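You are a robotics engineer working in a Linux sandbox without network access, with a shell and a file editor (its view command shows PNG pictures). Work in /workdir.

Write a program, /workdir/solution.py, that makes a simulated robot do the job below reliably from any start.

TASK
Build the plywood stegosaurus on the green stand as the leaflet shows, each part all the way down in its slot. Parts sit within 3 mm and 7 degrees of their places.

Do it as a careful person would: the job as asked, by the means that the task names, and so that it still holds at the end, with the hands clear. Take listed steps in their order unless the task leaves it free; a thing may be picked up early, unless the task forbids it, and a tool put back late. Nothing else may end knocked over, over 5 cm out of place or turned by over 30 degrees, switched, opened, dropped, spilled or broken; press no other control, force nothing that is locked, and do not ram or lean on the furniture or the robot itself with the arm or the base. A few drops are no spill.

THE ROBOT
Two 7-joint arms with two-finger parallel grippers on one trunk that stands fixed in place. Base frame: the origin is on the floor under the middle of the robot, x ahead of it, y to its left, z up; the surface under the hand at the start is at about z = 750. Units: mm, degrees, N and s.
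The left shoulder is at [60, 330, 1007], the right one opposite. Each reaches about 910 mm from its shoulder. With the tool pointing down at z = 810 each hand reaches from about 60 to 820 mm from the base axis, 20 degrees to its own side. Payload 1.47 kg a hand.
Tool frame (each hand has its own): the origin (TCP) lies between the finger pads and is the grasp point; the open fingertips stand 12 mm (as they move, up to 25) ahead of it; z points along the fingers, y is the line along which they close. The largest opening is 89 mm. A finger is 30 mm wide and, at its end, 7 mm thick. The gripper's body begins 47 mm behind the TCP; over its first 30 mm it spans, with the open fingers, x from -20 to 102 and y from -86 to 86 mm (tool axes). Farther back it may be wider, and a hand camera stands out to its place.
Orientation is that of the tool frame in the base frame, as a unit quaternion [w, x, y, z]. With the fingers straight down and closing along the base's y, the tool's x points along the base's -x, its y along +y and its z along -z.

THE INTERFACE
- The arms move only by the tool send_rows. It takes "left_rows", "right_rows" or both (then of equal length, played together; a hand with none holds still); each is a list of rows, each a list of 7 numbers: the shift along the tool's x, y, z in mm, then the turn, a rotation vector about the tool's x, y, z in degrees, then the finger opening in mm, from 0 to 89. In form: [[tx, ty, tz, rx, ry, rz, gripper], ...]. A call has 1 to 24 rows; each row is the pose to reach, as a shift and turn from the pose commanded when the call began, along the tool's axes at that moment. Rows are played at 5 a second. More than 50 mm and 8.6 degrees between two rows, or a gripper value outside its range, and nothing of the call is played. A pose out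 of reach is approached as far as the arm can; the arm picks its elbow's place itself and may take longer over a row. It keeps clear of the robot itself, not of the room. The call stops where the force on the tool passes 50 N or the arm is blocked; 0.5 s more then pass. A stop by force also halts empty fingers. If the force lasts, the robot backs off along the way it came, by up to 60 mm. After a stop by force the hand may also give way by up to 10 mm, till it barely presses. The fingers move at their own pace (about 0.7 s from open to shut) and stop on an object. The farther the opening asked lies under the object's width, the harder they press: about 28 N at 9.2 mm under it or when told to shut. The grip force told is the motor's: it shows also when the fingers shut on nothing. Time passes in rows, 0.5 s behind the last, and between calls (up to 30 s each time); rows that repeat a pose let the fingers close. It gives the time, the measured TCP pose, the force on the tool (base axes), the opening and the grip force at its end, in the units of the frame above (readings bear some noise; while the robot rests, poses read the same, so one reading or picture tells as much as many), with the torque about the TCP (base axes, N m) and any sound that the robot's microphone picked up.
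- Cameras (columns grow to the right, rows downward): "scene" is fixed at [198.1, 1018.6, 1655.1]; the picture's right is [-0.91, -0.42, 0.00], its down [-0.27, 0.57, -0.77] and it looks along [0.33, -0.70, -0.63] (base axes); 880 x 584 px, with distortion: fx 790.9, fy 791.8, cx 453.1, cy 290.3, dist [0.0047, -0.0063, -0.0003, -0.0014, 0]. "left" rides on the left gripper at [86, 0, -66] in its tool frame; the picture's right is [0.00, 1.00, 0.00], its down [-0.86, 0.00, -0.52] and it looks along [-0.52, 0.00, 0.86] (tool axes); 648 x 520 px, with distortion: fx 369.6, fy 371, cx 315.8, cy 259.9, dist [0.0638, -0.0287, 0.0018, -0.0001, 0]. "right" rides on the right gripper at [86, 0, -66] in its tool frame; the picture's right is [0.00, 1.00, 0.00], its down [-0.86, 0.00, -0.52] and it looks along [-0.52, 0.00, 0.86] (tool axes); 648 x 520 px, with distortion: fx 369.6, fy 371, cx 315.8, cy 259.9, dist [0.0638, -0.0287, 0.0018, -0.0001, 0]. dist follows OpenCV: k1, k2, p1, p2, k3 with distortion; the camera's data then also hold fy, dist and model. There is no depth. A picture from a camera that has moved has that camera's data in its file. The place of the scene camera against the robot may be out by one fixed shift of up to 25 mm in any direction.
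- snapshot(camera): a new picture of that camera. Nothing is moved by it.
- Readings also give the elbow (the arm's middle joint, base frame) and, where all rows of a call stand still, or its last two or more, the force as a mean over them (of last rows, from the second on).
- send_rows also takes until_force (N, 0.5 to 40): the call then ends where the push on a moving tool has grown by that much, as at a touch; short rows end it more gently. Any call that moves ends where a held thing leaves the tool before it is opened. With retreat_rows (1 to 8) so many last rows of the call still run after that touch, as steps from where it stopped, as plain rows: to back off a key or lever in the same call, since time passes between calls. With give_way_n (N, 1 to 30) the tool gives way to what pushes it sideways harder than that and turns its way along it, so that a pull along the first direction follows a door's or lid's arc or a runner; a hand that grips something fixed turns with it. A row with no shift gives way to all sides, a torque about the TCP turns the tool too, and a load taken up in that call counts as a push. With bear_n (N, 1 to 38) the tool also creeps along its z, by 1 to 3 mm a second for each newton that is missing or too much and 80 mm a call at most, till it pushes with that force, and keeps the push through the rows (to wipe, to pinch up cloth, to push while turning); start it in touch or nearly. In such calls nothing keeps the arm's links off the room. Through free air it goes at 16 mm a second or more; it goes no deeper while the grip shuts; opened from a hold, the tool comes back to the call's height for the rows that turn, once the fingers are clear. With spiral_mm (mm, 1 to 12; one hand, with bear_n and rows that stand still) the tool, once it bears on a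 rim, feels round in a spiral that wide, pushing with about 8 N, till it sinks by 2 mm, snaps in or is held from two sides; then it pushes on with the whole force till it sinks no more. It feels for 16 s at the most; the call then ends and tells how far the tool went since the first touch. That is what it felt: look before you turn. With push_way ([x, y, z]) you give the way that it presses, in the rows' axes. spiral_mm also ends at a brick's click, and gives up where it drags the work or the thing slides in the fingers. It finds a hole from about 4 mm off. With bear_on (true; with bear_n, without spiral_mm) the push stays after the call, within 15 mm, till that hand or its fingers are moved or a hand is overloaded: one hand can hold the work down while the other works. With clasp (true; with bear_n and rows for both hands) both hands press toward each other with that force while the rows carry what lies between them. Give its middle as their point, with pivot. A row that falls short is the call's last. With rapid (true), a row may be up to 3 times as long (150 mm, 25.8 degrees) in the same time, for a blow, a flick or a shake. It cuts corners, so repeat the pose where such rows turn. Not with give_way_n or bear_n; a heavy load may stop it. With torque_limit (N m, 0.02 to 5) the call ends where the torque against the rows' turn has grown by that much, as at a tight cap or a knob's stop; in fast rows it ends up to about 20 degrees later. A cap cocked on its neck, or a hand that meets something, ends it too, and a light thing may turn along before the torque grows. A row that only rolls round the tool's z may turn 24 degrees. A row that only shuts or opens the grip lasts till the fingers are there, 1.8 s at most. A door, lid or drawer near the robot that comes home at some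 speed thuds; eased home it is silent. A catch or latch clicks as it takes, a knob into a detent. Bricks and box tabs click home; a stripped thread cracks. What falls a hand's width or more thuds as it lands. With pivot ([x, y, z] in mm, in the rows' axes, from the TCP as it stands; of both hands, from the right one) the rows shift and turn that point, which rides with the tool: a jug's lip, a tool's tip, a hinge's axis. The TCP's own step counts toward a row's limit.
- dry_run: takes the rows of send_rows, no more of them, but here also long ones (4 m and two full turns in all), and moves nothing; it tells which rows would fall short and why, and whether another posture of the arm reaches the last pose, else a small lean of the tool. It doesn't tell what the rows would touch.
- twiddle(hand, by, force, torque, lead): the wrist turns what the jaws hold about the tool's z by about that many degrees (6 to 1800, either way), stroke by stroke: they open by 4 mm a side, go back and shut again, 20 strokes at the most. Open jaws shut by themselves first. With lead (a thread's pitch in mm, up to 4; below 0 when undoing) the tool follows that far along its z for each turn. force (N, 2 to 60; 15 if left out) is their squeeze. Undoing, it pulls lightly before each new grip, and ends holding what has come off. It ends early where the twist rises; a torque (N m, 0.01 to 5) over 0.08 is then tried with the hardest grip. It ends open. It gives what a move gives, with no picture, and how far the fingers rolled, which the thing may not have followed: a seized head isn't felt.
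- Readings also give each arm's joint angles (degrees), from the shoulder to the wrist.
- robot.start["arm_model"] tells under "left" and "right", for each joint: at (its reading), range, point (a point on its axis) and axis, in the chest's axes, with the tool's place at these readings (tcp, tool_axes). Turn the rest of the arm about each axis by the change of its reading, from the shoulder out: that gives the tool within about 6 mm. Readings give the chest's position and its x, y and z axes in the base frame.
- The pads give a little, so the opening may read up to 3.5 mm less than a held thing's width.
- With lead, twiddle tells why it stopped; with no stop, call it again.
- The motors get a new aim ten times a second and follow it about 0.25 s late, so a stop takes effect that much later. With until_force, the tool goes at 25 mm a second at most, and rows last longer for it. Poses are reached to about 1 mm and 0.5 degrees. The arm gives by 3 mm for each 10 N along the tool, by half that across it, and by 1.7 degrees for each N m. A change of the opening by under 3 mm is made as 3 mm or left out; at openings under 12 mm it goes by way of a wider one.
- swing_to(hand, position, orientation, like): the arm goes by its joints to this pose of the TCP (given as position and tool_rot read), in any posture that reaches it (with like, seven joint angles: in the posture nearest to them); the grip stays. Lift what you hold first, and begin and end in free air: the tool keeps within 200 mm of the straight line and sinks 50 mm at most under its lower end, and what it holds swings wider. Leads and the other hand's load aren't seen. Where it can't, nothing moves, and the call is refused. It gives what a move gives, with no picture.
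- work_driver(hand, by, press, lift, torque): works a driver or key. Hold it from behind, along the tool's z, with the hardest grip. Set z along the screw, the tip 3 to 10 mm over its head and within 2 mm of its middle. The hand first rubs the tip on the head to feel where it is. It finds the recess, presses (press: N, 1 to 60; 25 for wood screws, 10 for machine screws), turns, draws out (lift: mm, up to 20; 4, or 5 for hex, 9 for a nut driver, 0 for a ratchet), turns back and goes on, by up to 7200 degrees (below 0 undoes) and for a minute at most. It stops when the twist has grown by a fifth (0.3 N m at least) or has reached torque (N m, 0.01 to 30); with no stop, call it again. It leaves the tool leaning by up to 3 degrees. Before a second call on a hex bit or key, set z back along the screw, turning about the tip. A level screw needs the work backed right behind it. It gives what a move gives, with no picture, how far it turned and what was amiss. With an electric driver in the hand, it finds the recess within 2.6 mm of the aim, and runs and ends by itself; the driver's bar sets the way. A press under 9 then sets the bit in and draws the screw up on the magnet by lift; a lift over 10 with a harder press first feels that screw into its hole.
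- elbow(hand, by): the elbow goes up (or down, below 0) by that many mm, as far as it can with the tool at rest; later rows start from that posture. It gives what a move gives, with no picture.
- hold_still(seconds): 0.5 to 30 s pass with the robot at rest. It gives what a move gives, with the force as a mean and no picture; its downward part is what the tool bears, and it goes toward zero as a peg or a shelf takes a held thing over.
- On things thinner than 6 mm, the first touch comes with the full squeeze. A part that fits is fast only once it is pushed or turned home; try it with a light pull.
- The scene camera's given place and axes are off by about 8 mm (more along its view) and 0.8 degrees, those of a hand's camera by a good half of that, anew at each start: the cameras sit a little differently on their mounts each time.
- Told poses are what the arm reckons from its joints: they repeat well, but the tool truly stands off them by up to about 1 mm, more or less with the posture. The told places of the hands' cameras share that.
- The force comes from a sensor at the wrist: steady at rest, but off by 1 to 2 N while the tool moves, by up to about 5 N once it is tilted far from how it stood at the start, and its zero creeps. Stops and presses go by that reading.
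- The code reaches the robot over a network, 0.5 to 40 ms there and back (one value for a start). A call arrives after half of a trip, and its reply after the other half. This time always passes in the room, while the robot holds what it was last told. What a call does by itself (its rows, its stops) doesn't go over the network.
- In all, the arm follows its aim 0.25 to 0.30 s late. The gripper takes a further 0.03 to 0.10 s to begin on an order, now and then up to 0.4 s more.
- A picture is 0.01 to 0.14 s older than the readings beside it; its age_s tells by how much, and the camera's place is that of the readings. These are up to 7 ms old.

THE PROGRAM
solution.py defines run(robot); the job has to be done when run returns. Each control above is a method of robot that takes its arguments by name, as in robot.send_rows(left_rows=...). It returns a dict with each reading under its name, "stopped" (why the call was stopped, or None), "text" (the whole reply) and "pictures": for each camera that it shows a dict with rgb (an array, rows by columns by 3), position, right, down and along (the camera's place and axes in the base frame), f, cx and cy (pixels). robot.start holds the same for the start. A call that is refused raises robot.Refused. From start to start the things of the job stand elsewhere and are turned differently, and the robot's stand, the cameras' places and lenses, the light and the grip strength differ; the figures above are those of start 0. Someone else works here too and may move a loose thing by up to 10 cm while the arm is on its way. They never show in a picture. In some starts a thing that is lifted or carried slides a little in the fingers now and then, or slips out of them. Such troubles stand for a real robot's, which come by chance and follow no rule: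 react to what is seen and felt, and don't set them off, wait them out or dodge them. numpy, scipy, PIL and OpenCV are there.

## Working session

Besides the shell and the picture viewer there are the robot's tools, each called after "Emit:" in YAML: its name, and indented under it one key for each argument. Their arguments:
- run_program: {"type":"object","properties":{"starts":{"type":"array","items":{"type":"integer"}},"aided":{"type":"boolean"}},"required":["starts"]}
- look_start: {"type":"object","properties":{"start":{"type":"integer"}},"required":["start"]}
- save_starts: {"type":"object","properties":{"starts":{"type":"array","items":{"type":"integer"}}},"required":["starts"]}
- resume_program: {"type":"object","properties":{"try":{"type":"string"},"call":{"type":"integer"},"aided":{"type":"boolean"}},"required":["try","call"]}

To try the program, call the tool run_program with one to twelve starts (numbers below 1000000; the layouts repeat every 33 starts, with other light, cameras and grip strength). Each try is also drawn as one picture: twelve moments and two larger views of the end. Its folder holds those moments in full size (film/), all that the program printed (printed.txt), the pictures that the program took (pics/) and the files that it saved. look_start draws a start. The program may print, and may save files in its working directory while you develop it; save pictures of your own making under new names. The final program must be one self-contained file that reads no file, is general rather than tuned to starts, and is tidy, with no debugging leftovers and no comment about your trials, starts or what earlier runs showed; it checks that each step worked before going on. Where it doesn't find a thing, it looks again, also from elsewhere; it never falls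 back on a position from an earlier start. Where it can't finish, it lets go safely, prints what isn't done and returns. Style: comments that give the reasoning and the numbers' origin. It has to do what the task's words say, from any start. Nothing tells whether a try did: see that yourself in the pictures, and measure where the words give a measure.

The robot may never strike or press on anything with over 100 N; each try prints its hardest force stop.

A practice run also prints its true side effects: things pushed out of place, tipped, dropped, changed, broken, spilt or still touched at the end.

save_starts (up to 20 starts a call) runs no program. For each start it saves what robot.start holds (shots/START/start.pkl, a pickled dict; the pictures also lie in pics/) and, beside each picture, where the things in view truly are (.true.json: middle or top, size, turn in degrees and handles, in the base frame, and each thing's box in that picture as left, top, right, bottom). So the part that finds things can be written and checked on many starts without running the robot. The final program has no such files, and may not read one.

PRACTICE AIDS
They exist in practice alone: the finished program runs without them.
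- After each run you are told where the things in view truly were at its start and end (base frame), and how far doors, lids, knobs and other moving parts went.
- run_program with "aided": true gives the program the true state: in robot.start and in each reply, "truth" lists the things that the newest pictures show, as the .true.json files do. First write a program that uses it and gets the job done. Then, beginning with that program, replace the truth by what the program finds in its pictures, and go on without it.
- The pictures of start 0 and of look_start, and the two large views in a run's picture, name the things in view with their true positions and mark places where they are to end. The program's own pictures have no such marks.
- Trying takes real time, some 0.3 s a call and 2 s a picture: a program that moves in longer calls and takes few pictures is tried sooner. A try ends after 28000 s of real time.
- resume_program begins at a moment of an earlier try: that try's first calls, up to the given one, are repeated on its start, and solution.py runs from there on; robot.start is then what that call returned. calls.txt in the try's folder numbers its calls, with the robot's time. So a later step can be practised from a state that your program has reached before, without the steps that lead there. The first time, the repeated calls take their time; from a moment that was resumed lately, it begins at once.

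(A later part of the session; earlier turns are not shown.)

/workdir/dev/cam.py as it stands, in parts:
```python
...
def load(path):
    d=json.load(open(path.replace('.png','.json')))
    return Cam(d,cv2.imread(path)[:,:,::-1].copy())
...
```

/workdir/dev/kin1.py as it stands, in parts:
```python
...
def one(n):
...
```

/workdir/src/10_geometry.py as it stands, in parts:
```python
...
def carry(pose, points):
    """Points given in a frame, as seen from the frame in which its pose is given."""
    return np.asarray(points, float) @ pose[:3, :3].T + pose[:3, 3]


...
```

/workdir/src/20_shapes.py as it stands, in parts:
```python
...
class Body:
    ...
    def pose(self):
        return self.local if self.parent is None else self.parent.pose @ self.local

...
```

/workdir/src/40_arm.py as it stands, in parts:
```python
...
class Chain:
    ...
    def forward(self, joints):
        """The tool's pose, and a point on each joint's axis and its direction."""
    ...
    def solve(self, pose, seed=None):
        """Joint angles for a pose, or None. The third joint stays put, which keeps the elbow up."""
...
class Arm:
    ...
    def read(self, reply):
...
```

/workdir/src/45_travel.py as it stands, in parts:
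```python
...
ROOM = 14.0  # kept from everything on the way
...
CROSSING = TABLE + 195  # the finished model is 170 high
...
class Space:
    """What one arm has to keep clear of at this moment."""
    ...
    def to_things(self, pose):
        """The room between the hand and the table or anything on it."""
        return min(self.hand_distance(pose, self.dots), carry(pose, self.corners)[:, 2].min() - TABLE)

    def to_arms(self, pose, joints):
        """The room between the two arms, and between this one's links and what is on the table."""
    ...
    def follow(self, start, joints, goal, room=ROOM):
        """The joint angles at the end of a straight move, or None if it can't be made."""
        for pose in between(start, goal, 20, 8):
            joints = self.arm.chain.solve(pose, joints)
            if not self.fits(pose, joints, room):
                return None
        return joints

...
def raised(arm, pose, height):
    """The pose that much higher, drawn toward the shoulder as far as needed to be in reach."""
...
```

```bash
cd /workdir && cat src/60_stand.py src/65_grasping.py src/70_building.py
```

```text
# ----------------------------------------------------------------------------------------------
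# Bringing the stand into reach. Each rack is in reach of one arm only, so the stand has to be where
# both can work on it: crosswise in front of the robot. At 110 mm it is too wide to grip; it is pushed.
# ----------------------------------------------------------------------------------------------

WORK_X, WORK_Y, WORK_HEADING = 440.0, 30.0, -90.0
NEAREST_X = 300.0  # the table's edge is at 280 at the most
RUN_UP = 12.0


def stand_pushes():
    """Each push as the hand's pose in the stand's frame and the stand's motion per mm.

    The open fingers touch at two points 96 mm apart, so the stand keeps square with the hand.
    That holds for straight pushes, and for turns about a point 170 mm from its middle.
    """
    hand = shift(z=4 + finger_lead(WIDE_OPEN)) @ DOWN
    for half in (0, 180):
        side, end = turn(z=half + 90), turn(z=half)
        for slant in (0, 20, -20):
            yield side @ shift(x=-70) @ hand, np.r_[(side @ turn(z=slant))[:2, 0], 0]
        yield end @ shift(x=-143) @ hand, np.r_[end[:2, 0], 0]
        for way in (1, -1):
            yield side @ shift(-70, -52 * way) @ hand, np.r_[side[:2, 0], way * np.degrees(1 / 170)]


def pushed(motion, length):
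    """Where the stand gets to, in its own frame, after that many mm."""
    angle = motion[2] * length
    chord = length * np.sinc(angle / 360)
    return turn(z=angle / 2) @ shift(*(motion[:2] * chord)) @ turn(z=angle / 2)


def stand_room(pose, dots):
    """The distance from the stand's rim (a box with corners of radius 30) to the nearest dot."""
    out = np.maximum(np.abs(carry(inverse(pose), dots)[:, :2]) - (105, 25), 0)
    return np.linalg.norm(out, axis=1).min() - 30


def work_place(dots):
    """The free place nearest to the best one, with room round it for head and tail too."""
    def demerit(offset):
        pose = shift(WORK_X + offset[0], WORK_Y + offset[1], TABLE) @ turn(z=WORK_HEADING)
        room = min(stand_room(pose @ shift(x), dots) for x in (-100, 0, 40))
        return np.hypot(*offset) + 10 * max(40 - room, 0), pose
    return min(map(demerit, itertools.product(range(-60, 61, 20), range(-60, 101, 20))),
               key=lambda result: result[0])[1]


def plan_push(bench, stand, goal, others):
    """The first push of a short series that takes the stand to the goal: the arm and its poses.

    A best-first search; a push is checked only when its turn comes, as checking is the slow part.
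    """
    dots = np.vstack([carry(body.pose, body.dots) for body in others])
    dots = dots[dots[:, 2] < TABLE + 60]
    spaces = [Space(arm, others, WIDE_OPEN, other=False) for arm in bench.arms.values()]
    rim, ends = bench.stand.slabs[0].corners(), [(-135, 0, 0), (135, 0, 0)]
    pushes = list(itertools.product(stand_pushes(), (12, 25, 50, 90, 140, 200)))

    def remaining(pose):
        return (np.linalg.norm(pose[:2, 3] - goal[:2, 3])
                + 2.5 * abs(wrap(heading(pose) - heading(goal))))

    def carry_out(pose, hand, motion, length):
        way = [pose @ pushed(motion, mm) for mm in np.linspace(0, length, length // 25 + 2)]
        least = min(stand_room(pose, dots) - 2, 10)
        if any(stand_room(at, dots) < least or carry(at, rim)[:, 0].min() < NEAREST_X for at in way):
            return None
        nearer = sorted(spaces, key=lambda space: np.linalg.norm(space.arm.chain.shoulder - (pose @ hand)[:3, 3]))
        for space, half in itertools.product(nearer, (0, 180)):
            poses = [at @ turn(z=half) for at in [pose @ hand @ shift(x=RUN_UP)] + [at @ hand for at in way]]
            joints = None
            for at in [shift(z=60) @ poses[0]] + poses:
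                joints = space.arm.chain.solve(at, joints) if space.to_things(at) > 3.5 else None
                if joints is None:
                    break
            else:
                return space.arm, poses
        return None

    queue, seen, order = [(0, 0, 0, stand, None, None)], set(), itertools.count(1)
    while queue and len(seen) < 600:
        _, _, spent, pose, push, first = heapq.heappop(queue)
        after = pose @ pushed(push[0][1], push[1]) if push else pose
        cell = (*np.rint(after[:2, 3] / 15), round(heading(after) / 5))
        step = cell not in seen and (push is None or carry_out(pose, *push[0], push[1]))
        if not step:
            continue
        seen.add(cell)
        first = first or (push and step)
        if push and remaining(after) < 18:
            return first
        for (hand, motion), length in pushes:
            cost = spent + 45 + remaining(after @ pushed(motion, length))
            heapq.heappush(queue, (cost, next(order), spent + 45, after, ((hand, motion), length), first))
    return None


def sight_stand(bench, arms, slack):
    """Look where the stand is now, with the first of these arms that gets a view of it."""
    rim = carry(bench.stand.pose, [(x, y, 20) for x, y in bench.stand.slabs[0].outline])
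    choices = [(away, bearing, elevation, 180) for away, elevation in ((330, 70), (400, 80))
               for bearing in (0, 60, -60, 120, -120)]
    views = (bench.look_at(arm, rim, choices) for arm in arms)
    return bench.check(bench.stand, next(filter(None, views), None), slack)


def bring_stand(bench):
    """Push, look and plan anew, till the stand is within 22 mm and 6 degrees of the work place."""
    stand = bench.stand
    for _ in range(20):
        others = [body for body in bench.obstacles if stand not in body.lineage()]
        goal = work_place(np.vstack([carry(body.pose, body.dots) for body in others]))
        apart, askew = distance(stand.pose, goal)
        if apart < 22 and askew < 6:
            return
        push = plan_push(bench, stand.pose, goal, others)
        if push is None:
            break
        arm, poses = push
        bench.go(arm.other, resting_pose(arm.other))
        bench.go(arm, shift(z=60) @ poses[0])
        # The hand rises as it pushes: pads that bear down on the stand's side wedge it to the table.
        if arm.move(poses[0], until_force=8):
            rises = np.linspace(0, 8, len(poses) - 1)
            arm.move(*(shift(z=rise) @ pose for rise, pose in zip(rises, poses[1:])), until_force=30)
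            reached = arm.pose @ inverse(poses[1]) @ stand.pose
            stand.put(shift(*reached[:2, 3], TABLE) @ turn(z=heading(reached)))
            arm.move(arm.pose @ inverse(poses[1]) @ poses[0])
        arm.move(shift(z=60) @ arm.pose)
        sight_stand(bench, (arm, arm.other), slack=10)
    raise Failed("the stand can't be brought into reach of both hands")


# ----------------------------------------------------------------------------------------------
# Choosing a grip that suits both the place where a part is taken and the one where it goes
# ----------------------------------------------------------------------------------------------

PAD_LEAD = float(finger_lead(PLY))
# The fingers open by this much more than a part's thickness: to come down round it, and to let go.
WAY_IN, WAY_OUT = 15.0, 9.0


def thickness(part):
    return np.ptp(part.corners[:, 1])


def pad_spots(part, tilt):
    """Where the fingertips may go on a part, as poses of the tool in its frame, best first.

    What counts is the area under the pads, and that they are near the middle. The spots beside the
    middle are for ribs and rings, whose tops end up only 3 to 7 mm above the backbone's.
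    """
    slab, spots = part.slabs[0], []
    pad = np.mgrid[-14:15:2, 0:1, -29:0:2].reshape(3, -1).T
    for x, depth in itertools.product((0, 20.5, -20.5, 23, -23, 26, -26), range(8, 33, 2)):
        top = slab.outline[np.abs(slab.outline[:, 0]) < 40, 1].max()
        tips = shift(x, 0, top - depth) @ turn(y=tilt) @ DOWN
        area = 4 * slab.covers(carry(tips, pad)[:, [0, 2]]).sum()
        if area > 90:
            spots.append((min(area, 550) - 8 * abs(x) - 2 * depth, tips @ shift(z=-PAD_LEAD)))
    return [tool for _, tool in sorted(spots, key=lambda spot: -spot[0])]


def leaned(arm, part, lean):
    """The part's pose if it leans by so many degrees toward the arm, about its foot."""
    toward = np.sign(carry(inverse(part.pose), arm.chain.shoulder)[1])
    return part.pose @ turn(x=-toward * lean)


def joints_along(arm, poses):
    """The joint angles after going straight through these poses, or None if that can't be done."""
    joints = arm.chain.solve(poses[0])
    for a, b in zip(poses, poses[1:]):
        for pose in between(a, b, 100, 25):
            joints = None if joints is None else arm.chain.solve(pose, joints)
    return joints


def plan_grip(bench, arm, part, seat):
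    """The tool's pose in the part's frame, the part's lean, and whether it is turned end for end.

    The upright hand reaches 715 mm. Farther off it tilts in the part's plane, which the part
    doesn't notice, and only if that won't do does it make the part lean.
    """
    others = [body for body in bench.obstacles if body is not part]
    at_rack = Space(arm, others, thickness(part) + WAY_IN, other=False)
    at_seat = Space(arm, others, thickness(part) + WAY_OUT, other=False)
    # All but the backbone and the skull fit either way round; the lesser turn is tried first.
    halves = sorted((0, 180) if part.name in HALF_OUTLINES else (0,),
                    key=lambda half: distance(part.pose, seat @ turn(z=half))[1])
    slants = sorted(itertools.product((0, 2, 4, 6, 8, 10), (0, 10, -10, 20, -20, 30, -30, 40, -40)),
                    key=lambda slant: 12 * slant[0] + abs(slant[1]))
    spots = functools.cache(lambda tilt: pad_spots(part, tilt))
    for room, (lean, tilt), half, camera in itertools.product((2.5, 1.0), slants, halves, (180, 0)):
        taken, put = leaned(arm, part, lean), seat @ turn(z=half)
        for grip in (spot @ turn(z=camera) for spot in spots(tilt)):
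            if at_seat.to_things(put @ grip) > room and at_rack.to_things(taken @ grip) > room:
                lifted = taken @ shift(z=35) @ grip
                way = [taken @ grip, lifted, raised(arm, lifted, 120), put @ shift(z=120) @ grip, put @ grip]
                if joints_along(arm, way) is not None:
                    return grip, lean, half
                break
    return None


# ----------------------------------------------------------------------------------------------
# Taking a part and setting it in
# ----------------------------------------------------------------------------------------------

# How far a part may be off (mm along, degrees about its x, y and z) ...
IN_RACK = (3, 0.3, 0.1, 2, 0.1, 0.5)  # in a groove
IN_HAND = (3, 0.5, 3, 0.4, 3, 0.4)  # between the pads
IN_SLOT = (0.5, 0.5, 0.5, 1, 1, 1)  # in the model, since it was last seen
JUST_SET = (1, 1, 4, 2, 3, 2)  # in the model, when it is first seen there


def face_on(arm, pose, aways, elevations, slants):
    """Choices of view onto the face of an upright part, from the arm's own side first."""
    toward = np.sign(carry(inverse(pose), arm.chain.shoulder)[1])
    choices = [(abs(slant) / 20 + 2 * (side < 0) + high + far,
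                (away, heading(pose) + 90 * toward * side + slant, elevation, 180))
               for far, away in enumerate(aways) for high, elevation in enumerate(elevations)
               for side in (1, -1) for size in slants for slant in {size, -size}]
    return [choice for _, choice in sorted(choices)]


def take(bench, arm, part, seat):
    """Pick a part from where it stands, with a grip that suits its seat. True once it is held."""
    root = part.lineage()[-1]
    arm.set_fingers(WIDE_OPEN)
    upper = part.dots[part.dots[:, 2] > 0.4 * part.corners[:, 2].max()][::5]
    view = bench.look_at(arm, carry(part.pose, upper), face_on(arm, part.pose, (230, 290), (48, 58, 68), (0, 25, 50)))
    if not bench.check(root, view):
        return False
    fit = Fit([view], bench.family(root), bench.things, {root: on_table(1, 0.3), part: IN_RACK})
    if fit.matched(part) < 0.4:
        raise Failed(f"the {part.name} isn't where it should be")
    plan = plan_grip(bench, arm, part, seat)
    if plan is None:
        raise Failed(f"there is no way to grip the {part.name}")
    grip, lean, half = plan

    # A last look from just above: nothing may have been shifted while the hand was on its way.
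    goal = leaned(arm, part, lean) @ grip
    rise = part.corners[:, 2].max() - carry(grip, (0, 0, PAD_LEAD))[2] + 20
    bench.go(arm, leaned(arm, part, lean) @ shift(z=rise) @ grip)
    if not bench.check(root, arm.look(), slack=3):
        return False
    taken = leaned(arm, part, lean)
    arm.set_fingers(thickness(part) + WAY_IN)
    if not arm.move(taken @ shift(z=rise - 15) @ grip, taken @ grip, until_force=5):
        arm.move(taken @ shift(z=rise) @ grip)
        return False
    arm.set_fingers(0)
    if abs(arm.gap - thickness(part)) > 3:
        arm.set_fingers(thickness(part) + WAY_IN)
        arm.move(taken @ shift(z=rise) @ grip)
        return False
    arm.held = part
    part.parent, part.local = arm.tool, inverse(grip) @ turn(z=-half)
    arm.move(taken @ shift(z=15) @ grip, speed=40)
    return True


def watch(bench, arm, seat, part):
    """The other hand's view of a seat, onto the face of the part that goes there."""
    lower = part.dots[np.abs(part.dots[:, 0]) < 25] if part.name == "backbone" else part.dots
    lower = lower[lower[:, 2] < np.median(lower[:, 2])][::3]
    aways = (330, 380) if part.name == "backbone" else (250, 290, 340)
    return bench.look_at(arm.other, carry(seat @ shift(z=25), lower),
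                         face_on(arm.other, seat, aways, (30, 40, 50), (20, 40, 60)))


def fit_model(bench, views, part, leeway, support):
    """Fit a part along with the model, whose loose joints may have given a little."""
    free = {body: IN_SLOT for body in support.lineage()[:-1]}
    if part.name == "backbone":
        free.update({leg: IN_SLOT for leg in bench.family(bench.stand)[1:]})
    free.update({view.tool: VIEW_LEEWAY for view in views})
    free.update({bench.stand: on_table(2, 0.5), part: leeway})
    bodies = [body for body in bench.family(bench.stand) if body is not part] + [part]
    return Fit(views, bodies, bench.things, free, (10, 6, 3, 2))


def set_in(bench, arm, part, support, seat):
    """Bring the held part over its seat, line it up by sight and lower it."""
    engaged = {"hind leg": 11, "foreleg": 11, "backbone": 29, "skull": 15}.get(part.name, 27)
    model = np.vstack([carry(body.pose, body.corners) for body in bench.family(bench.stand)])
    clear = max(model[:, 2].max() + 15 - (support.pose @ seat)[2, 3], engaged + 15)
    error = np.eye(4)

    def over(height):
        return error @ support.pose @ seat @ shift(z=height) @ inverse(part.local)

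    bench.go(arm, over(clear))
    view = watch(bench, arm, support.pose @ seat, part)
    fit_model(bench, [view], part, IN_HAND, support)
    arm.move(over(clear))
    for _ in range(3):
        arm.move(over(engaged + 4), speed=100)
        views = [watch(bench, arm, support.pose @ seat, part), arm.look()]
        part.parent = views[1].tool
        fit_model(bench, views, part, IN_HAND, support)
        part.parent = arm.tool
        error = views[1].told @ inverse(views[1].tool.local)
        if distance(arm.pose, over(engaged + 4))[0] < 2.5:
            break
    arm.move(over(engaged + 3), speed=40)
    lower(bench, arm, over)
    part.put(inverse(error) @ part.pose, support)
    arm.held = None
    arm.set_fingers(thickness(part) + WAY_OUT)
    arm.move(shift(z=45) @ arm.pose, speed=80)
    views = [watch(bench, arm, support.pose @ seat, part), arm.look()]
    fit_model(bench, views, part, JUST_SET, support)
```

```bash
cd /workdir && for f in dev/harness.py dev/e5.py dev/kin.py dev/kin1.py dev/rp.py dev/lib.py dev/mont.py dev/build.sh; do echo "#### $f"; cat $f; done
```

```text
#### dev/harness.py


import pickle, time, traceback
np.set_printoptions(precision=2,suppress=True,linewidth=200)
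class Recorder:
    def __init__(s,robot):
        s.r=robot; s.start=robot.start; s.Refused=robot.Refused; s.log=[]; s.truth=None; s.t=0
    def __getattr__(s,name):
        def call(**kw):
            try: out=getattr(s.r,name)(**kw)
            except s.Refused as e:
                s.log.append((name,kw,str(e))); raise
            slim=dict(out)
            if 'truth' in out: s.truth=out['truth']
            s.t=out.get('t',s.t)
            if out.get('pictures'): slim['pictures']={k:dict(v,rgb=None) for k,v in out['pictures'].items()}
            s.log.append((name,kw,slim)); return out
        return call
REC=None
LOG=None
def say(*a): print(f'[{len(REC.log)} {REC.t:.0f}s]',*a,file=LOG,flush=True)
def P(T): return np.r_[T[:3,3],to_step(turn(z=-heading(T))@T)[3:5],heading(T)]
def run(robot):
    global REC,LOG
    if type(robot).__name__!='Replay': LOG=open('log.txt','w')
    REC=Recorder(robot); t0=time.time(); c0=time.process_time()
    try: main(REC)
    except Exception as e: traceback.print_exc(file=LOG); print('ERROR',repr(e))
    finally:
        print('real %.0f cpu %.0f'%(time.time()-t0,time.process_time()-c0))
        if type(robot).__name__!='Replay': pickle.dump((dict(robot.start,pictures={k:dict(v,rgb=None) for k,v in robot.start.get('pictures',{}).items()}),REC.log),open('rec.pkl','wb'))
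#### dev/e5.py


def lower(bench,arm,over):
    for _ in range(3):
        ok=arm.move(over(0.3),speed=20,until_force=5); part=arm.held
        e=to_step(inverse(over(0)@part.local)@part.pose)
        say('  lower',ok,e,arm.force)
        if e[2]<1.5: break

_F=Fit.__init__
def _f(s,views,bodies,scene,free,*a,**k):
    _F(s,views,bodies,scene,free,*a,**k)
    if LOUD:
        for fr,old in zip(s.frames,s.before):
            if fr.slabs and fr in bodies and fr is s.frames[-1]: say('    fit',len(views),fr.name,to_step(inverse(old)@fr.local),'m %.2f n%d'%(s.matched(fr),s.count(fr)[1]),s.doubt(fr))
Fit.__init__=_f
LOUD=False
def main(robot):
    global LOUD
    b=Bench(robot)
    b.calibrate(b.survey([b.stand,*b.racks.values()]))
    b.leaflet=Body('leaflet',leaflet_slabs(),local=b.racks['holder'].pose)
    bring_stand(b)
    b.calibrate(b.calibration_views()); LOUD=True
    built=[]; gone=[]
    for kind,on,seat in leaflet_steps()[:-1]:
        sup=b.stand if on is None else built[on]
        if sup is None: built.append(None); continue
        part=[p for p in b.parts if p.name==kind and p not in built][0]
        arm=b.arms['right' if 'plate' in kind else 'left']
        say('STEP',kind)
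        try:
            if not take(b,arm,part,sup.pose@seat) and not take(b,arm,part,sup.pose@seat): raise Failed('take')
            set_in(b,arm,part,sup,seat); built.append(part)
        except Failed as e:
            say('FAILED',e,arm.stopped,arm.gap); print(kind,e,arm.gap)
            if arm.held and arm.gap>2 or len(built)<3: raise
            arm.held=None; b.parts.remove(part); built.append(None); continue
        say('DONE',kind,to_step(inverse(seat)@part.local),P(part.pose))
#### dev/kin.py
"""planning-only simulation: perfect arms, perfect vision"""
exec(open('/workdir/dev/lib.py').read())
lay=pickle.load(open('/workdir/dev/layouts.pkl','rb'))
class Kin:
    class Refused(Exception): pass
    def __init__(s,n):
        s.start=pickle.load(open(f'/workdir/shots/{n}/start.pkl','rb')); st=s.start
        chest=from_axes(st['chest position'],st['chest axes'])
        s.ch={h:Chain(st['arm_model'][h],chest) for h in('left','right')}
        s.j={h:np.array(st[h+'_joint angles']) for h in s.ch}; s.gap={h:88.7 for h in s.ch}; s.calls=0; s.pics=0; s.t=0; s.thick=lambda h:4.9
    def reply(s):
        o={'stopped':None}; s.calls+=1
        for h in s.ch:
            T=s.ch[h].forward(s.j[h])[0]; x,y,z,w=Rotation.from_matrix(T[:3,:3]).as_quat()
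            o.update({h+'_position':T[:3,3].tolist(),h+'_tool_rot':[w,x,y,z],h+'_joint angles':s.j[h].tolist(),h+'_finger_gap':s.gap[h],h+'_contact_force':[0,0,0]})
        return o
    def send_rows(s,left_rows=None,right_rows=None,**k):
        global JOINT_MARGIN,STRETCH
        h,rows=('left',left_rows) if left_rows else ('right',right_rows); T=s.ch[h].forward(s.j[h])[0]
        keep=JOINT_MARGIN,STRETCH; JOINT_MARGIN,STRETCH=0,648
        for r in rows:
            j=s.ch[h].solve(T@from_step(r),s.j[h])
            if j is None: print('   SHORT',h,(T@from_step(r))[:3,3],s.j[h]); break
            s.j[h]=j
        JOINT_MARGIN,STRETCH=keep
        s.gap[h]=rows[-1][6] if rows[-1][6]>0 else s.thick(h); s.t+=len(rows)/5+.7
        return s.reply()
    def swing_to(s,hand,position,orientation,like):
        s.t+=np.abs(s.j[hand]-like).max()/45+1; s.j[hand]=np.array(like); return s.reply()
    def hold_still(s,seconds): s.t+=seconds+.5; return s.reply()
    def snapshot(s,camera): s.pics+=1; return {'pictures':{camera:None}}
class View:
    def __init__(s,p,told,mount): s.told,s.tool,s.mount=told,Body('tool',local=told),mount
class Fit:
    def __init__(s,views,*a,**k): s.ok=all(v is not None for v in views) and len(views)>0; s.frames=[]
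    def matched(s,*a,**k): return 0.9*s.ok
    def count(s,*a,**k): return 90*s.ok,100*s.ok
    def doubt(s,f): return np.full(6,.2)
    def undo(s): pass
def colour_maps(v): return None
def truth(n):
    L=dict(lay[n])
    if np.abs(L['holder'][:2,3]).max()==0: L['holder']=shift(max(700,L['stand'][0,3]+175),80,750)@turn(z=-90)
    return L
def locate(body,*a):
    if not body.local[:3,3].any(): body.local=TRUTH[body.name]
    return True
#### dev/kin1.py
exec(open('/workdir/dev/kin.py').read())
import traceback
def lower(bench,arm,over): arm.move(over(0.3),speed=20)
ow=watch
def watch(bench,arm,seat,part):
    v=ow(bench,arm,seat,part)
    if v is None: out.append('NOVIEW:'+part.name+str(len(built))); 
    if v is None and DEBUG: DEBUG(bench,arm,seat,part)
    return v or arm.look()
DEBUG=None
def one(n):
    global TRUTH,out,built,b
    TRUTH=truth(n); r=Kin(n); b=Bench(r); out=[]; t0=time.time(); built=[]
    try:
        b.survey([b.stand,*b.racks.values()]); b.leaflet=Body('leaflet',leaflet_slabs(),local=b.racks['holder'].pose)
        bring_stand(b); out.append(len(b.calibration_views()))
        for kind,on,seat in leaflet_steps()[:-1]:
            sup=b.stand if on is None else built[on]
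            part=[p for p in b.parts if p.name==kind and p not in built][0]
            arm=b.arms['right' if 'plate' in kind else 'left']
            if not take(b,arm,part,sup.pose@seat): raise Failed('take')
            set_in(b,arm,part,sup,seat); built.append(part)
    except Failed as e: out.append(f'FAILED {len(built)} {e} '+' '.join(f'{f.name}:{f.lineno}' for f in traceback.extract_tb(e.__traceback__)[1:]))
    print(n,out,r.calls,r.pics,'%.0fs sim, %.0fs cpu'%(r.t,time.time()-t0),flush=True)
if __name__=='__main__':
    for n in map(int,sys.argv[1:]): one(n)
#### dev/rp.py
"""exec this, then G=replay(run, extra files): runs src+harness+extras on the record"""
exec(open('/workdir/dev/lib.py').read())
exec(open('/workdir/dev/replay.py').read())
exec(compile(open('/workdir/dev/harness.py').read(),'harness','exec'),globals())
def replay(n,*extras):
    for e in extras: exec(compile(open('/workdir/dev/'+e).read(),e,'exec'),globals())
    try: run(Replay(n))
    except End as e: print(e)
BENCH=[]
_init=Bench.__init__
def _i(s,r): _init(s,r); BENCH.append(s)
Bench.__init__=_i
FITS=[]
_Fi=Fit.__init__
def _fi(s,views,bodies,scene,free,*a,**k):
    _Fi(s,views,bodies,scene,free,*a,**k)
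    n=len(REC.log)
    if n in SHOW:
        for e in s.edges:
            part=s.frames[-1]; px=e.view.project(carry(part.pose,part.corners)) if part.slabs else np.array([[0,0],[648,520]])
            c=(px.min(0)+px.max(0))/2; h=max(np.ptp(px,axis=0).max()/2+25,60); c=np.clip(c,min(h,260),[648-min(h,324),520-min(h,260)])
            FITS.append(overlay(e,scale=300/h,crop=(max(c[0]-h,0),c[0]+h,max(c[1]-h,0),c[1]+h)))
            cv2.putText(FITS[-1],f'{n} {part.name}',(5,20),0,.6,(0,255,255),2)
        sheet(FITS,min(len(FITS),COLS))
        if n>=max(SHOW) and STOP: raise End('shown')
Fit.__init__=_fi
SHOW=[]; COLS=2; STOP=True
#### dev/lib.py
import glob, json, sys, os, time, pickle
for _f in sorted(glob.glob("/workdir/src/[0-9]*.py")) if not os.environ.get("SRC") else [os.environ["SRC"]]:
    exec(compile(open(_f).read().split("import pickle, time, traceback")[0],_f,'exec'),globals())
np.set_printoptions(precision=2,suppress=True,linewidth=170)
NOMINAL=from_axes([86.4,0,-65.6],[[0,1,0],[-0.856,0,-0.517],[-0.517,0,0.856]])
def loadpic(path):
    d=json.load(open(path[:-4]+'.json')); d['rgb']=cv2.imread(path)[:,:,::-1].copy(); return d
def picpath(run,n): return sorted(glob.glob(f'/workdir/runs/{run:03d}_*/pics/{n:03d}_[lr]*.png'))[0]
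def start_mount(s,h):
    st=pickle.load(open(f'/workdir/shots/{s}/start.pkl','rb')); m=st['arm_model'][h]; p=st['pictures'][h]
    tool=from_axes(st['chest position'],st['chest axes'])@from_axes(m['tcp'],m['tool_axes'])
    return inverse(tool)@from_axes(p['position'],[p[k] for k in ('right','down','along')])
def overlay(edges,scale=2,crop=None,flip=True,fingers=False):
    v=edges.view; im=cv2.resize(v.rgb[:,:,::-1],None,fx=scale,fy=scale,interpolation=cv2.INTER_CUBIC)
    px=v.pixels(edges.seen()); ms=edges.misses() if edges.found is not None else np.zeros(len(px))
    st=edges.strength if edges.strength is not None else np.ones(len(px))
    for p,m,s in zip(px,ms,st):
        col=(0,0,255) if s==0 else (0,255,0) if abs(m)<0.6 else (0,255,255) if abs(m)<1.2 else (255,0,255)
        cv2.circle(im,tuple(np.rint(((p+0.5)*scale-0.5)*8).astype(int).tolist()),8,col,-1,cv2.LINE_AA,3)
    if fingers:
        v.enter()
        for sl in v.eye.fingers.slabs:
            q=v.project(carry(v.eye.fingers.pose,sl.corners())); n=len(q)//2
            for part in (q[:n],q[n:]): cv2.polylines(im,[np.rint((part+0.5)*scale).astype(np.int32)],True,(255,255,0),1)
    if crop: im=im[int(crop[2]*scale):int(crop[3]*scale),int(crop[0]*scale):int(crop[1]*scale)]
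    return im[::-1,::-1].copy() if flip else im
def sheet(ims,cols,out='a'):
    h=max(i.shape[0] for i in ims); w=max(i.shape[1] for i in ims)
    ims=[cv2.copyMakeBorder(i,0,h-i.shape[0],0,w-i.shape[1],0) for i in ims]
    while len(ims)%cols: ims.append(ims[0]*0)
    cv2.imwrite(f'/workdir/pics/{out}.png',np.vstack([np.hstack(ims[i:i+cols]) for i in range(0,len(ims),cols)]))
#### dev/mont.py
import sys,cv2,numpy as np,glob
def mont(files,cols=3,scale=1.0,flip=True,out='/workdir/pics/a.png'):
    ims=[]
    for f in files:
        im=cv2.imread(f)
        if flip and 'scene' not in f: im=im[::-1,::-1].copy()
        if im.shape[1]!=648: im=cv2.resize(im,(648,520))
        im=cv2.resize(im,None,fx=scale,fy=scale,interpolation=cv2.INTER_CUBIC if scale>1 else cv2.INTER_AREA)
        cv2.putText(im,f.split('/')[-1][:-4],(5,im.shape[0]-8),0,0.6,(0,255,255),2)
        ims.append(im)
    while len(ims)%cols: ims.append(ims[0]*0)
    cv2.imwrite(out,np.vstack([np.hstack(ims[i:i+cols]) for i in range(0,len(ims),cols)]))
if __name__=='__main__':
    run=sys.argv[1]; cols=int(sys.argv[2]); sc=float(sys.argv[3]); out=sys.argv[4]
    fs=[]
    for n in sys.argv[5:]: fs+=sorted(glob.glob(f'/workdir/runs/{run}*/pics/{int(n):03d}_*.png'))
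    mont(fs,cols,sc,out='/workdir/pics/'+out+'.png')
#### dev/build.sh
#!/bin/bash
# usage: build.sh [extra files...]
cd /workdir; cat src/[0-9]*.py "$@" > solution.py; python3 -m py_compile solution.py && wc -l solution.py; rm -rf __pycache__
```

```bash
cd /workdir && ls runs | tail -20 && ls runs/018_start2 runs/018_start2/film && cat runs/018_start2/log.txt | tail -60
```

```text
007_start0
008_start0
009_start0
010_start0
011_start0
012_start1
013_start0
014_start1
015_start1
016_start0
017_start1
017_start2
017_start3
017_start4
018_start2
018_start3
018_start4
018_start5
018_start7
018_start8
runs/018_start2:
calls.txt
film
film.png
log.txt
pics
printed.txt
rec.pkl
solution.py

runs/018_start2/film:
00_0s.png
01_40s.png
02_68s.png
03_96s.png
04_126s.png
05_160s.png
06_189s.png
07_245s.png
08_305s.png
09_377s.png
10_471s.png
11_562s.png
[173 298s]   lower False [ 0.16  0.28  8.55 -0.07 -0.08  0.26] [ 0.  -0.3  0. ]
[174 300s]   lower True [-0.04  0.69  0.95  0.27  0.26 -0.43] [ 0.3 -0.4  0. ]
[181 305s]     fit 2 hind leg [-0.04 -0.59 -0.41  0.11 -0.32  0.02] m 0.87 n209 [0.3  0.42 0.24 0.23 0.2  0.24]
[181 305s] DONE hind leg [-0.08  0.11  0.54  0.39 -0.07 -0.41] [420.63 152.26 760.54   0.39  -0.06   0.59]
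[181 305s] STEP foreleg
[187 312s]     fit 1 bone rack [-0.16 -0.1   0.    0.   -0.    0.14] m 0.89 n518 [0.06 0.04 0.   0.   0.   0.03]
[187 312s]     fit 1 foreleg [ 0.05  0.    0.   -0.12 -0.01 -0.  ] m 0.81 n80 [0.17 0.27 0.1  0.23 0.09 0.45]
[192 319s]     fit 1 bone rack [ 0.01  0.08  0.    0.   -0.    0.02] m 0.89 n440 [0.09 0.04 0.   0.   0.   0.03]
[203 342s]     fit 1 foreleg [-0.68 -0.19  0.92  0.07  0.12 -0.02] m 0.89 n127 [0.7  0.45 0.35 0.39 0.32 0.36]
[210 347s]     fit 2 foreleg [ 0.99  0.11 -0.18 -0.1  -0.27 -0.01] m 0.84 n131 [0.3  0.22 0.38 0.16 0.34 0.36]
[216 352s]     fit 2 foreleg [-0.36  0.02 -0.21 -0.01 -0.01 -0.04] m 0.86 n127 [0.3  0.24 0.29 0.18 0.3  0.35]
[218 354s]   lower True [-0.05  0.32  0.4  -0.01 -0.14 -0.08] [ 0.2 -0.3  0.3]
[225 359s]     fit 2 foreleg [ 0.35  0.48 -0.04  0.07 -0.09  0.07] m 0.87 n215 [0.3  0.27 0.29 0.18 0.22 0.23]
[225 359s] DONE foreleg [ 0.3   0.8   0.36  0.06 -0.23 -0.01] [423.62 -14.76 760.36   0.06  -0.23   1.  ]
[225 359s] STEP backbone
[231 369s]     fit 1 holder [-0.1   0.13  0.   -0.    0.    0.12] m 0.91 n160 [0.09 0.06 0.   0.   0.   0.03]
[231 369s]     fit 1 backbone [ 0.11 -0.15  0.1  -0.12  0.02  0.01] m 0.92 n471 [0.17 0.15 0.09 0.18 0.07 0.09]
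[236 376s]     fit 1 holder [ 0.08 -0.85  0.    0.   -0.   -0.09] m 0.96 n196 [0.19 0.03 0.   0.   0.   0.03]
[246 396s]     fit 1 backbone [ 0.22 -0.18  0.59  0.05  0.04  0.07] m 0.79 n200 [0.72 0.43 0.42 0.36 0.16 0.22]
[253 402s]     fit 2 backbone [ 0.53 -0.12  0.39 -0.21 -0.03  0.07] m 0.92 n416 [0.17 0.1  0.26 0.09 0.11 0.06]
[255 405s]   lower True [-0.29 -0.39  0.52  0.12  0.11  0.15] [ 0.2 -0.2  0.1]
[262 410s]     fit 2 stand [ 0.17 -0.41  0.   -0.   -0.    0.01] m 0.87 n469 [0.56 0.54 0.   0.   0.   0.09]
[262 410s] DONE backbone [-0.31 -0.39  0.2  -0.07  0.01  0.02] [422.1   68.03 816.2   -0.07   0.01 -89.01]
[262 410s] STEP long rib
[268 417s]     fit 1 bone rack [ 0.06 -0.01  0.    0.   -0.   -0.06] m 0.90 n596 [0.06 0.03 0.   0.   0.   0.02]
[268 417s]     fit 1 long rib [ 0.08  0.03 -0.   -0.03 -0.   -0.03] m 0.88 n99 [0.14 0.28 0.1  0.29 0.1  0.41]
[273 424s]     fit 1 bone rack [-0.05 -0.09  0.    0.   -0.   -0.02] m 0.89 n482 [0.06 0.04 0.   0.   0.   0.03]
[283 448s]     fit 1 long rib [-0.49  0.07  0.78  0.01  0.21  0.07] m 0.63 n54 [0.79 0.48 0.47 0.39 0.39 0.38]
[290 453s]     fit 2 long rib [ 0.63 -0.09  0.47  0.12  0.13  0.05] m 0.82 n94 [0.24 0.21 0.26 0.29 0.31 0.34]
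[292 458s]   lower True [-0.39  0.    0.48 -0.15 -0.06  0.14] [0.3 0.  0.1]
[299 464s]     fit 2 long rib [ 0.24  0.27 -0.52  0.18  0.07 -0.14] m 0.89 n170 [0.28 0.3  0.21 0.23 0.31 0.27]
[299 464s] DONE long rib [-0.15  0.28 -0.05  0.03  0.01  0.  ] [422.22  68.37 815.04   0.1   -0.27   0.98]
[299 464s] STEP plain rib
[305 474s]     fit 1 bone rack [ 0.14  0.1   0.    0.   -0.   -0.  ] m 0.93 n522 [0.07 0.05 0.   0.   0.   0.03]
[305 474s]     fit 1 plain rib [ 0.03 -0.02 -0.01  0.15  0.   -0.01] m 0.78 n86 [0.16 0.27 0.1  0.34 0.1  0.42]
[310 482s]     fit 1 bone rack [-0.38  0.12  0.    0.    0.    0.05] m 0.87 n499 [0.08 0.03 0.   0.   0.   0.02]
[319 502s]     fit 1 plain rib [-0.85  0.09 -0.55 -0.04  0.02  0.13] m 0.86 n84 [0.73 0.46 0.29 0.39 0.47 0.37]
[326 508s]     fit 2 plain rib [ 1.34 -0.29  1.04 -0.09  0.22  0.06] m 0.91 n134 [0.22 0.09 0.28 0.11 0.48 0.17]
[328 512s]   lower True [ 0.63 -0.03  0.76  0.04 -0.17 -0.01] [0.1 0.1 0.1]
[335 517s]     fit 2 plain rib [-0.08  0.06 -0.25  0.12 -0.19 -0.08] m 0.84 n176 [0.34 0.17 0.24 0.18 0.61 0.15]
[335 517s] DONE plain rib [ 0.55  0.02  0.51  0.16 -0.36 -0.08] [423.32  40.07 820.53   0.24  -0.46   0.98]
[335 517s] STEP plain rib
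[342 530s]     fit 1 bone rack [ 0.44  0.01  0.    0.   -0.    0.08] m 0.91 n598 [0.05 0.03 0.   0.   0.   0.02]
[342 530s]     fit 1 plain rib [ 0.04 -0.01 -0.   -0.19 -0.   -0.02] m 0.86 n88 [0.15 0.27 0.1  0.32 0.1  0.41]
[347 537s]     fit 1 bone rack [-0.11 -0.69  0.   -0.   -0.   -0.29] m 0.81 n571 [0.09 0.03 0.   0.   0.   0.03]
[355 554s]     fit 1 plain rib [-0.58  0.02 -0.   -0.01 -0.15 -0.08] m 0.84 n65 [0.87 0.47 0.62 0.38 0.76 0.33]
Traceback (most recent call last):
  File "solution.py", line 1507, in run
    try: main(REC)
         ~~~~^^^^^
  File "solution.py", line 1545, in main
    set_in(b,arm,part,sup,seat); built.append(part)
    ~~~~~~^^^^^^^^^^^^^^^^^^^^^
  File "solution.py", line 1468, in set_in
    fit_model(bench, views, part, IN_HAND, support)
    ~~~~~~~~~^^^^^^^^^^^^^^^^^^^^^^^^^^^^^^^^^^^^^^
  File "solution.py", line 1444, in fit_model
    free.update({view.tool: VIEW_LEEWAY for view in views})
                 ^^^^^^^^^
AttributeError: 'NoneType' object has no attribute 'tool'
```

View /workdir/start0/pics/000_scene.png

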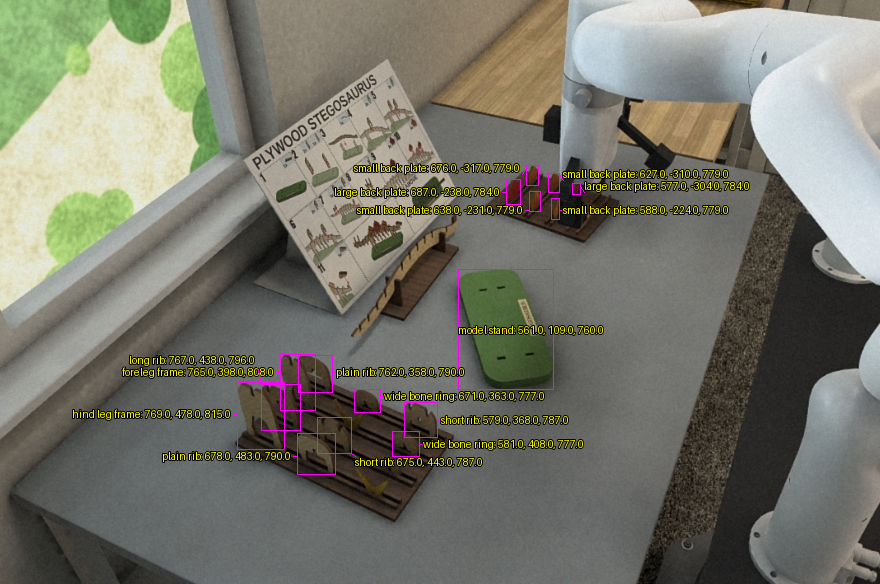

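```bash
cd /workdir && cat > dev/kd.py <<'EOF'
exec(open('/workdir/dev/kin1.py').read().replace("if __name__=='__main__'","if 0"))
opw=plan_way
def plan_way(arm,goal,things):
    w=opw(arm,goal,things)
    if w is None:
        space=Space(arm,things); room=min(ROOM, space.to_things(arm.pose) - 1.5, space.to_things(goal) - 1.5); why=[]
        for extra in (0,40,100,180):
            rises=[max(CROSSING-carry(p,space.corners)[:,2].min(),0)+extra for p in (arm.pose,goal)]
            up,down=raised(arm,arm.pose,rises[0]),raised(arm,goal,rises[1])
            first=space.follow(arm.pose,arm.joints,up,room) if rises[0] else arm.joints
            if first is None: why.append('up'); continue
            last=space.follow(up,first,down) if arm.held else arm.chain.solve(down)
            if last is None: why.append('across/ik'); continue
            if space.follow(down,last,goal,room) is None: why.append('down'); continue
            w_=[(round(space.to_things(arm.chain.forward(j)[0])),round(space.to_arms(arm.chain.forward(j)[0],j))) for j in np.linspace(first,last,30)]
            why.append(('sweep',min(a for a,b in w_),min(b for a,b in w_)))
        print('   noway',len(built),arm.side,arm.pose[:3,3],'->',goal[:3,3],goal[:3,2],why,'other',arm.other.pose[:3,3])
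    return w
for n in map(int,sys.argv[1:]): one(n)
EOF
export OMP_NUM_THREADS=1; (python3 dev/kd.py 4 > /tmp/k4.txt 2>&1 &) ; python3 dev/kd.py 5 > /tmp/k5.txt 2>&1; sleep 20; cut -c1-260 /tmp/k4.txt | head -50; cut -c1-260 /tmp/k5.txt | head -40; python3 -c "
import pickle,numpy as np
np.set_printoptions(precision=0,suppress=True)
L=pickle.load(open('dev/layouts.pkl','rb'))
for n in range(33): print(n,[(k[:5],v[:2,3].round().tolist(),round(np.degrees(np.arctan2(v[1,0],v[0,0])))) for k,v in L[n].items()])
"
```

```text
   noway 1 left [443.9  129.39 922.71] -> [727.27 451.48 952.66] [ 0.07  0.17 -0.98] ['up', 'up', 'up', 'up'] other [409.55  27.16 923.29]
   noway 1 left [443.9  129.39 922.71] -> [712.23 414.26 997.25] [ 0.07  0.17 -0.98] ['up', 'up', 'up', 'up'] other [409.55  27.16 923.29]
   noway 1 left [443.9  129.39 922.71] -> [707.01 465.35 952.66] [ 0.14  0.13 -0.98] ['up', 'up', 'up', 'up'] other [409.55  27.16 923.29]
   noway 1 left [443.9  129.39 922.71] -> [723.13 480.38 960.66] [ 0.01  0.01 -1.  ] ['up', 'up', 'up', 'up'] other [409.55  27.16 923.29]
   noway 1 left [443.9  129.39 922.71] -> [677.64 437.97 997.25] [ 0.14  0.13 -0.98] ['up', 'up', 'up', 'up'] other [409.55  27.16 923.29]
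   noway 1 left [443.9  129.39 922.71] -> [ 350.    379.38 1040.  ] [-0.  0. -1.] ['up', 'up', 'up', 'up'] other [409.55  27.16 923.29]
   noway 2 left [442.57 -38.45 908.75] -> [706.54 206.92 929.11] [ 0.16 -0.11 -0.98] ['up', 'up', 'up', 'up'] other [ 409.08 -140.8   916.88]
   noway 2 left [442.57 -38.45 908.75] -> [699.15 159.55 929.11] [ 0.18  0.05 -0.98] ['up', 'up', 'up', 'up'] other [ 409.08 -140.8   916.88]
   noway 2 left [442.57 -38.45 908.75] -> [724.82 194.61 937.1 ] [ 0.01 -0.01 -1.  ] ['up', 'up', 'up', 'up'] other [ 409.08 -140.8   916.88]
   noway 2 left [442.57 -38.45 908.75] -> [720.34 165.63 937.1 ] [ 0.01  0.   -1.  ] ['up', 'up', 'up', 'up'] other [ 409.08 -140.8   916.88]
   noway 2 left [442.57 -38.45 908.75] -> [673.24 229.36 973.69] [ 0.16 -0.11 -0.98] ['up', 'up', 'up', 'up'] other [ 409.08 -140.8   916.88]
   noway 2 left [442.57 -38.45 908.75] -> [ 350.    379.38 1040.  ] [-0.  0. -1.] ['up', 'up', 'up', 'up'] other [ 409.08 -140.8   916.88]
   noway 2 right [ 409.08 -140.8   916.88] -> [ 350.   -379.62 1040.  ] [-0.  0. -1.] ['up', 'up', 'up', 'up'] other [442.57 -38.45 908.75]
   noway 2 left [442.57 -38.45 908.75] -> [ 569.1   380.11 1077.02] [ 0.55  0.   -0.84] ['up', 'up', 'up', 'up'] other [ 409.08 -140.8   916.88]
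   noway 2 left [442.57 -38.45 908.75] -> [ 350.    379.38 1040.  ] [-0.  0. -1.] ['up', 'up', 'up', 'up'] other [ 409.08 -140.8   916.88]
   noway 2 right [ 409.08 -140.8   916.88] -> [ 350.   -379.62 1040.  ] [-0.  0. -1.] ['up', 'up', 'up', 'up'] other [442.57 -38.45 908.75]
5 [10, "FAILED 2 the left hand didn't get through take:30 check:87 survey:52 go:44"] 167 35 278s sim, 16s cpu
0 [('stand', [561.0, 109.0], -54), ('bone ', [674.0, 423.0], -3), ('plate', [612.0, -268.0], -98), ('holde', [751.0, 52.0], -90), ('leafl', [809.0, 79.0], -92)]
1 [('stand', [502.0, 49.0], 53), ('bone ', [638.0, 416.0], -11), ('plate', [561.0, -288.0], -87), ('holde', [685.0, 29.0], -86), ('leafl', [731.0, 37.0], -79)]
2 [('stand', [485.0, 121.0], 32), ('bone ', [579.0, 525.0], -4), ('plate', [564.0, -176.0], -68), ('holde', [684.0, 177.0], -88), ('leafl', [769.0, 140.0], -96)]
3 [('stand', [550.0, 85.0], 14), ('bone ', [627.0, 424.0], 3), ('plate', [675.0, -264.0], -91), ('holde', [753.0, 65.0], -83), ('leafl', [829.0, 57.0], -90)]
4 [('stand', [610.0, 17.0], -99), ('bone ', [653.0, 414.0], 1), ('plate', [628.0, -271.0], -76), ('holde', [740.0, 78.0], -95), ('leafl', [826.0, 40.0], -94)]
5 [('stand', [626.0, 183.0], 91), ('bone ', [655.0, 519.0], 3), ('plate', [657.0, -166.0], -81), ('holde', [747.0, 135.0], -99), ('leafl', [830.0, 135.0], -96)]
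6 [('stand', [537.0, 118.0], -39), ('bone ', [660.0, 419.0], -7), ('plate', [628.0, -263.0], -88), ('holde', [760.0, 23.0], -100), ('leafl', [834.0, 31.0], -90)]
7 [('stand', [501.0, 81.0], -60), ('bone ', [612.0, 420.0], 5), ('plate', [609.0, -237.0], -80), ('holde', [696.0, 83.0], -90), ('leafl', [762.0, 161.0], -103)]
8 [('stand', [532.0, 19.0], -105), ('bone ', [617.0, 417.0], 5), ('plate', [619.0, -295.0], -86), ('holde', [680.0, 46.0], -88), ('leafl', [708.0, 93.0], -89)]
9 [('stand', [510.0, 80.0], 109), ('bone ', [613.0, 473.0], 6), ('plate', [537.0, -219.0], -107), ('holde', [684.0, 67.0], -87), ('leafl', [723.0, 60.0], -82)]
10 [('stand', [546.0, -4.0], 15), ('bone ', [622.0, 408.0], -1), ('plate', [668.0, -219.0], -89), ('holde', [756.0, 39.0], -93), ('leafl', [837.0, 46.0], -95)]
11 [('stand', [580.0, 79.0], 76), ('bone ', [688.0, 470.0], -9), ('plate', [709.0, -242.0], -97), ('holde', [771.0, 92.0], -86), ('leafl', [849.0, 108.0], -89)]
12 [('stand', [530.0, -21.0], 143), ('bone ', [614.0, 425.0], -5), ('plate', [623.0, -287.0], -105), ('holde', [0.0, 0.0], 0), ('leafl', [-70.0, 55.0], -8)]
13 [('stand', [487.0, 70.0], -173), ('bone ', [607.0, 411.0], 1), ('plate', [625.0, -291.0], -85), ('holde', [695.0, 20.0], -82), ('leafl', [767.0, 5.0], -92)]
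14 [('stand', [484.0, 34.0], 164), ('bone ', [602.0, 414.0], 2), ('plate', [585.0, -249.0], -106), ('holde', [682.0, 63.0], -87), ('leafl', [755.0, -19.0], -85)]
15 [('stand', [529.0, 124.0], -87), ('bone ', [625.0, 431.0], 1), ('plate', [525.0, -263.0], -66), ('holde', [689.0, 64.0], -78), ('leafl', [764.0, 146.0], -92)]
16 [('stand', [480.0, 88.0], -108), ('bone ', [563.0, 473.0], 3), ('plate', [544.0, -168.0], -95), ('holde', [691.0, 97.0], -92), ('leafl', [752.0, 108.0], -97)]
17 [('stand', [530.0, 22.0], -142), ('bone ', [651.0, 418.0], 4), ('plate', [633.0, -260.0], -86), ('holde', [0.0, 0.0], 0), ('leafl', [-8.0, 104.0], -8)]
18 [('stand', [642.0, 249.0], -109), ('bone ', [706.0, 517.0], -2), ('plate', [667.0, -166.0], -67), ('holde', [802.0, 182.0], -88), ('leafl', [837.0, 114.0], -79)]
19 [('stand', [538.0, 115.0], 79), ('bone ', [597.0, 432.0], 0), ('plate', [618.0, -257.0], -82), ('holde', [685.0, 54.0], -93), ('leafl', [766.0, 59.0], -86)]
20 [('stand', [494.0, 143.0], 59), ('bone ', [585.0, 413.0], -4), ('plate', [614.0, -290.0], -58), ('holde', [686.0, 62.0], -78), ('leafl', [775.0, 128.0], -87)]
21 [('stand', [566.0, 3.0], 124), ('bone ', [654.0, 411.0], -3), ('plate', [659.0, -270.0], -84), ('holde', [736.0, 79.0], -90), ('leafl', [828.0, 64.0], -93)]
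22 [('stand', [492.0, 183.0], 173), ('bone ', [635.0, 479.0], -1), ('plate', [590.0, -224.0], -111), ('holde', [0.0, 0.0], 0), ('leafl', [-68.0, 68.0], -5)]
23 [('stand', [544.0, 214.0], -177), ('bone ', [634.0, 517.0], 4), ('plate', [614.0, -182.0], -69), ('holde', [750.0, 144.0], -100), ('leafl', [834.0, 221.0], -89)]
24 [('stand', [491.0, 106.0], -43), ('bone ', [577.0, 461.0], 3), ('plate', [617.0, -184.0], -87), ('holde', [694.0, 91.0], -88), ('leafl', [710.0, 236.0], -88)]
25 [('stand', [510.0, 31.0], 57), ('bone ', [603.0, 426.0], 5), ('plate', [624.0, -249.0], -86), ('holde', [0.0, 0.0], 0), ('leafl', [-4.0, 44.0], -12)]
26 [('stand', [532.0, 108.0], -101), ('bone ', [663.0, 410.0], 2), ('plate', [635.0, -220.0], -97), ('holde', [734.0, 73.0], -89), ('leafl', [800.0, 5.0], -89)]
27 [('stand', [536.0, 72.0], 123), ('bone ', [641.0, 473.0], -3), ('plate', [655.0, -170.0], -89), ('holde', [720.0, 86.0], -98), ('leafl', [822.0, 101.0], -91)]
28 [('stand', [622.0, 125.0], -87), ('bone ', [671.0, 479.0], 3), ('plate', [709.0, -192.0], -101), ('holde', [798.0, 150.0], -99), ('leafl', [891.0, 179.0], -91)]
29 [('stand', [596.0, 157.0], -7), ('bone ', [683.0, 467.0], 1), ('plate', [643.0, -219.0], -80), ('holde', [792.0, 112.0], -87), ('leafl', [863.0, 158.0], -92)]
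30 [('stand', [495.0, 71.0], 2), ('bone ', [636.0, 410.0], -3), ('plate', [591.0, -290.0], -100), ('holde', [687.0, 63.0], -88), ('leafl', [751.0, 19.0], -89)]
31 [('stand', [531.0, 99.0], 168), ('bone ', [670.0, 422.0], -5), ('plate', [674.0, -241.0], -90), ('holde', [723.0, 55.0], -92), ('leafl', [822.0, 39.0], -87)]
32 [('stand', [549.0, 27.0], 16), ('bone ', [636.0, 421.0], -6), ('plate', [627.0, -234.0], -83), ('holde', [748.0, 54.0], -94), ('leafl', [834.0, 116.0], -91)]
```

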